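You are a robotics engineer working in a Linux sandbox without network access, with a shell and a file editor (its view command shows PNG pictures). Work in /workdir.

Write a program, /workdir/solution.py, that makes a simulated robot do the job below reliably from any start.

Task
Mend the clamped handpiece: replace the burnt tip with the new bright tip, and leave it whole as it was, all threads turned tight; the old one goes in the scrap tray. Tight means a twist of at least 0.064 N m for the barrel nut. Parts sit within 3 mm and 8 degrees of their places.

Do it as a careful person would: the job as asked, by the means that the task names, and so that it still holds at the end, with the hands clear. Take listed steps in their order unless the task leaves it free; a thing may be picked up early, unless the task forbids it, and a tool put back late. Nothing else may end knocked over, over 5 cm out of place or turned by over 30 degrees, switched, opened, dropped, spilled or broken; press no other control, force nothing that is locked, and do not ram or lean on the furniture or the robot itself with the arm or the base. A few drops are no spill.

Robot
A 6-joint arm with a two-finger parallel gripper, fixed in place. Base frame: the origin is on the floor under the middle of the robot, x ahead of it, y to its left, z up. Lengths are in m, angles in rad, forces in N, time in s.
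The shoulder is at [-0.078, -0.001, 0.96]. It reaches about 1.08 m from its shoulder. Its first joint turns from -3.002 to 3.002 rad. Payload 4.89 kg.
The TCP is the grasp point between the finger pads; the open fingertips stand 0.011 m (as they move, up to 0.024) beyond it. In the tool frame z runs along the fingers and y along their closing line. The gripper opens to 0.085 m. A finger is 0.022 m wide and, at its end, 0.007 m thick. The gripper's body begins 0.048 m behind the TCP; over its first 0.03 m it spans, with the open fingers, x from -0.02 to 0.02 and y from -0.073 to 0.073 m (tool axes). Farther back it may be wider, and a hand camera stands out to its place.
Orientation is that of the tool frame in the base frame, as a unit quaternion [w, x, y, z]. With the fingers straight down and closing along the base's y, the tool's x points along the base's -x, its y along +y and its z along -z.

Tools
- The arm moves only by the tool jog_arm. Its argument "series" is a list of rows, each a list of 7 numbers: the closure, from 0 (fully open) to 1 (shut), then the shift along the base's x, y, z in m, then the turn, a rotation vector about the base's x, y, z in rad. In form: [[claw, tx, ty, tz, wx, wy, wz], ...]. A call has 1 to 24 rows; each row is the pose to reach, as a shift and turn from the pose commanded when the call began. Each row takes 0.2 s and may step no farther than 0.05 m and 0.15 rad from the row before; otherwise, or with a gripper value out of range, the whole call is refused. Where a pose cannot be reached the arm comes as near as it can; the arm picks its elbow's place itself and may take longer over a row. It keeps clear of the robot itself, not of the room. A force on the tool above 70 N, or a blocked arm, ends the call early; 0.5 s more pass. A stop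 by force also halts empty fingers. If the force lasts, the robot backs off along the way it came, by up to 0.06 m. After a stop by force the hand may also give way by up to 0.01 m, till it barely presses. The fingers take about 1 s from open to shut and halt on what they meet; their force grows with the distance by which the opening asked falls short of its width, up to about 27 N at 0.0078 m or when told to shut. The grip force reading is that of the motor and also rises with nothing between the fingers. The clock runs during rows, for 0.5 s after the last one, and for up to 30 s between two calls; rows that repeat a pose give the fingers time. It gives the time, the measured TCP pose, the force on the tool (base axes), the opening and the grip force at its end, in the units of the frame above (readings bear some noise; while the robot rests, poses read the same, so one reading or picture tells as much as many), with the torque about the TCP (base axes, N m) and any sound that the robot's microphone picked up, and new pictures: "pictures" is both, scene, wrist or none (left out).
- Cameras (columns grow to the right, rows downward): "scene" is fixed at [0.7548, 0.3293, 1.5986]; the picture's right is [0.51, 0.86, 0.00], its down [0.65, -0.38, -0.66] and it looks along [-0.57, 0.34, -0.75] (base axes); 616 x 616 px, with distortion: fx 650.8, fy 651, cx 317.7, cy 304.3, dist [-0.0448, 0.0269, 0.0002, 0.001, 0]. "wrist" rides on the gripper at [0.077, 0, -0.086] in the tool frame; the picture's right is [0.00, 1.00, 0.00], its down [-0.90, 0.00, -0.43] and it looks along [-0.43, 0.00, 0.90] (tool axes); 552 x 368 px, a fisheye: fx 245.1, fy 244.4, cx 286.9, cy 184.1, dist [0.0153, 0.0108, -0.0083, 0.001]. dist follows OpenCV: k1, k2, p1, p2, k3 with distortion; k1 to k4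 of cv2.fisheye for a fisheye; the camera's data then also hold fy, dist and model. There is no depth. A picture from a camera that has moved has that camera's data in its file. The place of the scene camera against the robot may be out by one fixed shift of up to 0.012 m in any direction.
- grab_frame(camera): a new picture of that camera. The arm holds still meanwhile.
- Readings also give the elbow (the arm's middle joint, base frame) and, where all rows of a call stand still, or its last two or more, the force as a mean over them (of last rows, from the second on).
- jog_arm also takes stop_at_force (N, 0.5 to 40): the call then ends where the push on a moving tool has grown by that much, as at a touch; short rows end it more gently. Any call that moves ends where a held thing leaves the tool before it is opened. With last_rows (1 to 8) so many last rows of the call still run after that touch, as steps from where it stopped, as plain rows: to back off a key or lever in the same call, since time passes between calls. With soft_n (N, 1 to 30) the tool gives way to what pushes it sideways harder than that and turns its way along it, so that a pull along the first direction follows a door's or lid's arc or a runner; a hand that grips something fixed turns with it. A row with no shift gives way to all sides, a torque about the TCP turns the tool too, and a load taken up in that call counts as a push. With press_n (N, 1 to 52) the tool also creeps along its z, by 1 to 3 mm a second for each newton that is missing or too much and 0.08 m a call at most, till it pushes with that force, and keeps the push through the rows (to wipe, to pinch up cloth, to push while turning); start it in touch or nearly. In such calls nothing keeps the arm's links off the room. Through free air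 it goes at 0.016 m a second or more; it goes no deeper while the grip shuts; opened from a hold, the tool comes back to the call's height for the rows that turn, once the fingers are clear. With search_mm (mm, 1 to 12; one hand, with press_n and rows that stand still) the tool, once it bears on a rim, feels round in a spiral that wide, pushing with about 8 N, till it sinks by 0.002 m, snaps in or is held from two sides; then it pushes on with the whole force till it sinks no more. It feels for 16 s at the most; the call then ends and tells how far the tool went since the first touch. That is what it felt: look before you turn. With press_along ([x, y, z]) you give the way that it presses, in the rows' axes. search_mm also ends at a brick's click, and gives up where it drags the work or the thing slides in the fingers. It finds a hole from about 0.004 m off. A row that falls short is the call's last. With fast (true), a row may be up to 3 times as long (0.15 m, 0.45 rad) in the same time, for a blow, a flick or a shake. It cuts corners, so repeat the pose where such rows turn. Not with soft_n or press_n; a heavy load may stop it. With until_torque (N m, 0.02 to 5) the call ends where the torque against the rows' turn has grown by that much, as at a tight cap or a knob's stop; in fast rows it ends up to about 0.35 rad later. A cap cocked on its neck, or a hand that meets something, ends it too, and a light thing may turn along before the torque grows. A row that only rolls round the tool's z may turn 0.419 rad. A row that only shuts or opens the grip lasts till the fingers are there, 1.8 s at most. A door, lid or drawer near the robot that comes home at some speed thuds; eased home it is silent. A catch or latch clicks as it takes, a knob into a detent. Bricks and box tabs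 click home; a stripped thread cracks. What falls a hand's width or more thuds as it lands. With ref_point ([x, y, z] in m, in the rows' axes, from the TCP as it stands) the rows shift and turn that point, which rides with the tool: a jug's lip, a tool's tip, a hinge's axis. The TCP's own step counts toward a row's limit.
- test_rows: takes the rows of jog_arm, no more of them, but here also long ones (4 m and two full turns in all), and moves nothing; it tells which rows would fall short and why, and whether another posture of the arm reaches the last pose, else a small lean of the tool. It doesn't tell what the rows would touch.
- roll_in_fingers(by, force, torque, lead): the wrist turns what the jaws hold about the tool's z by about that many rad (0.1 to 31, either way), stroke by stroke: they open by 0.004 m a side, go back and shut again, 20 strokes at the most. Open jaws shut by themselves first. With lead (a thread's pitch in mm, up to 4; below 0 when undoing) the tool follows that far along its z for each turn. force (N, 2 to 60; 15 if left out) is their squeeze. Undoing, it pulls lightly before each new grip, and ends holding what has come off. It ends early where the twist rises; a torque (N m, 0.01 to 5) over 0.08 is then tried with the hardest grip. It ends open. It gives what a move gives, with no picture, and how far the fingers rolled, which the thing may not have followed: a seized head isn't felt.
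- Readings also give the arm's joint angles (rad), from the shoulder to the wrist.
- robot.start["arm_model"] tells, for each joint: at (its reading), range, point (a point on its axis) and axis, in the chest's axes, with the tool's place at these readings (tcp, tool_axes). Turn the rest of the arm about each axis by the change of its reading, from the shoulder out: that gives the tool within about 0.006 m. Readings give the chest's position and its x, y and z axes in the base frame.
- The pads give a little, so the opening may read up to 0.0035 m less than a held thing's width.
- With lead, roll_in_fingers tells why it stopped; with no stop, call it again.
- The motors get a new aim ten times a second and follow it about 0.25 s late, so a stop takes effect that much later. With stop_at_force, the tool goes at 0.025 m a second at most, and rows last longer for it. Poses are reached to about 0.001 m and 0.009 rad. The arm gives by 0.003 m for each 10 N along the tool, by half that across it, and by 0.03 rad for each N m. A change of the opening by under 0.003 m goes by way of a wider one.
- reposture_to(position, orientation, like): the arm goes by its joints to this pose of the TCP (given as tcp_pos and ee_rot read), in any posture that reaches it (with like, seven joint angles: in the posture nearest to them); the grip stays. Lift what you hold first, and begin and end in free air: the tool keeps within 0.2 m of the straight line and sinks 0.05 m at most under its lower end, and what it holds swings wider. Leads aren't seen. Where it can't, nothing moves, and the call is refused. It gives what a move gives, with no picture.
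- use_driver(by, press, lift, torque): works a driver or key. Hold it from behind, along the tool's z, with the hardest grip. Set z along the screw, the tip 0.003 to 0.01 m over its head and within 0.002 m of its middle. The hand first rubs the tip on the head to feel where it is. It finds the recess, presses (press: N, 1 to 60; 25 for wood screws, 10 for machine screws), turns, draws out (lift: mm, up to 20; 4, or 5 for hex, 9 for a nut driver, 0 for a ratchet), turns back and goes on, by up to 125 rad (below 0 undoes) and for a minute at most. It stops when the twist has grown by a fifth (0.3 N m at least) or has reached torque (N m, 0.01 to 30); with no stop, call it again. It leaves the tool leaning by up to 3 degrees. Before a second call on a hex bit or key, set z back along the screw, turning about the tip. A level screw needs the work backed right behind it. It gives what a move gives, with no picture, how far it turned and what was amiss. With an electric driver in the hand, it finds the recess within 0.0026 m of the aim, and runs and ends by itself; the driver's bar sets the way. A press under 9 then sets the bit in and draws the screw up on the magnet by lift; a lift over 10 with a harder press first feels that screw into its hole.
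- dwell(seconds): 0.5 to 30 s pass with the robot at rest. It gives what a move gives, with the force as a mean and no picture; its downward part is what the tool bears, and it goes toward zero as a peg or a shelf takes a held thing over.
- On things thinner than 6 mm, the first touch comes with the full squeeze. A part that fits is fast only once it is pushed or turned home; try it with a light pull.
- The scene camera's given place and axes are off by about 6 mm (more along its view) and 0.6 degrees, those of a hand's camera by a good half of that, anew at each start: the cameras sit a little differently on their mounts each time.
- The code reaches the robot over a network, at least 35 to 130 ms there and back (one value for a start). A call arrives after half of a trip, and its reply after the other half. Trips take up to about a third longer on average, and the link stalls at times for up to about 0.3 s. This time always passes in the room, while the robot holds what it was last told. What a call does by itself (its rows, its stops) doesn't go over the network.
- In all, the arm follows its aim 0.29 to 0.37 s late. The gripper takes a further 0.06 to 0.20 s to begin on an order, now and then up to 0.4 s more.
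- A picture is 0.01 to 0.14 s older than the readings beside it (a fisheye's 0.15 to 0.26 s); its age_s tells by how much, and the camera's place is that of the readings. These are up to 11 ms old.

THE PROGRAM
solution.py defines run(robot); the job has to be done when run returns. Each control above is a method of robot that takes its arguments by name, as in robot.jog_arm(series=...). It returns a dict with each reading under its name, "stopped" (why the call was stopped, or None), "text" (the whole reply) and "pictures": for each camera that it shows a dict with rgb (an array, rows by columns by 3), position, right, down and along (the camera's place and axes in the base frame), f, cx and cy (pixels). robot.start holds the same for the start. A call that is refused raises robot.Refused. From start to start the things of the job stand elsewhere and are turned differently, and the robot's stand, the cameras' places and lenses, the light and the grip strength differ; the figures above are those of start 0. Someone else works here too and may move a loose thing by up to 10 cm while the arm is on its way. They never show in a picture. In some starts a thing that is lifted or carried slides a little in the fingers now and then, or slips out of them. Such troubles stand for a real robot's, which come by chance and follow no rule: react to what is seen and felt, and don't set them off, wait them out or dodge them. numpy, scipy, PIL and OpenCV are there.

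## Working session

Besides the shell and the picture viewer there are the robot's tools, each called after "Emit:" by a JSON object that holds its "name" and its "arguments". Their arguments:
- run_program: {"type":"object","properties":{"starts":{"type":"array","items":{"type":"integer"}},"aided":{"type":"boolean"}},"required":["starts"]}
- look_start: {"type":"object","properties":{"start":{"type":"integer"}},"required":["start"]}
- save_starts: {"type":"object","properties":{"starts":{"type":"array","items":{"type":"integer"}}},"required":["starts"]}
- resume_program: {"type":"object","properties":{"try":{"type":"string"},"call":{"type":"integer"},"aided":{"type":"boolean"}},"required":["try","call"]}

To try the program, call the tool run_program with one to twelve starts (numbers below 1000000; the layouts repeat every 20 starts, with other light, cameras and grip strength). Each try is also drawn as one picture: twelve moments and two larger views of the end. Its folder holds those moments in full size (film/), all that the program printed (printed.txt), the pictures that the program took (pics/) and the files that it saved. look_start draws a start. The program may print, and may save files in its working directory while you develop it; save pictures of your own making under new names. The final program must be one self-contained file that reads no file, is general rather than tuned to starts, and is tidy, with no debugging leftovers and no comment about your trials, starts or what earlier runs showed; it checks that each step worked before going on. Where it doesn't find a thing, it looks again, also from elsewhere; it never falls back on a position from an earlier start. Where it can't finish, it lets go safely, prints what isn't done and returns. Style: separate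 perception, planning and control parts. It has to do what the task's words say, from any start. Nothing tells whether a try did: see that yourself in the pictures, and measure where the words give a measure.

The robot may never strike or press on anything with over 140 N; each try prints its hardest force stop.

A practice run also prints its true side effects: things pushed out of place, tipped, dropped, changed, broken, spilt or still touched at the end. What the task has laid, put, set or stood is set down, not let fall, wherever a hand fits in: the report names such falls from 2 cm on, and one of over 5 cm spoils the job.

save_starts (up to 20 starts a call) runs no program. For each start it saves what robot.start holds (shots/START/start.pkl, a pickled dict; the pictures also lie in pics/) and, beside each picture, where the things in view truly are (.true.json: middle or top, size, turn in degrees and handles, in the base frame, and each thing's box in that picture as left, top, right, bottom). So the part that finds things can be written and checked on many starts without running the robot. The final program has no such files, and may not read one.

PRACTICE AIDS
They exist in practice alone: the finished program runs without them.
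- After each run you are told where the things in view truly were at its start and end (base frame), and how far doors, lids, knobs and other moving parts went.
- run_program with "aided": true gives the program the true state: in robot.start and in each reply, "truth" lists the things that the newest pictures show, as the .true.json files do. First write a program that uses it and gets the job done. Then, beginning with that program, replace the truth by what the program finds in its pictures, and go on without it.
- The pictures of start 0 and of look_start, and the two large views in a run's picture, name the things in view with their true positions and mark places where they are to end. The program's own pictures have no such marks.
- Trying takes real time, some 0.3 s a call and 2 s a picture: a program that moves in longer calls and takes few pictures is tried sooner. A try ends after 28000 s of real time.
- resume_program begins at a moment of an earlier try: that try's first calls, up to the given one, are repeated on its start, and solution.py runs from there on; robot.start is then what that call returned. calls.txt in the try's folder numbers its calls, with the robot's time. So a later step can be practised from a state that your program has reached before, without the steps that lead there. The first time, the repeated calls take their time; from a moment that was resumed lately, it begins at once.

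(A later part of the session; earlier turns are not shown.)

View /workdir/dev/zoom_film_90.png

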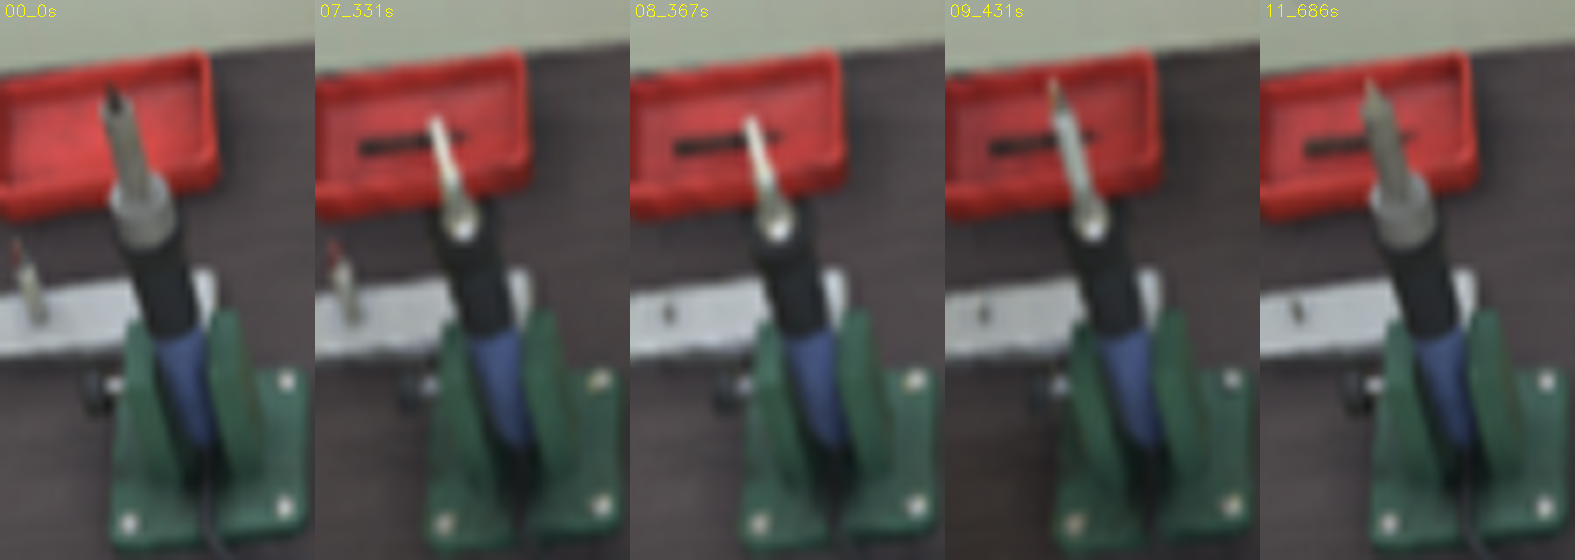

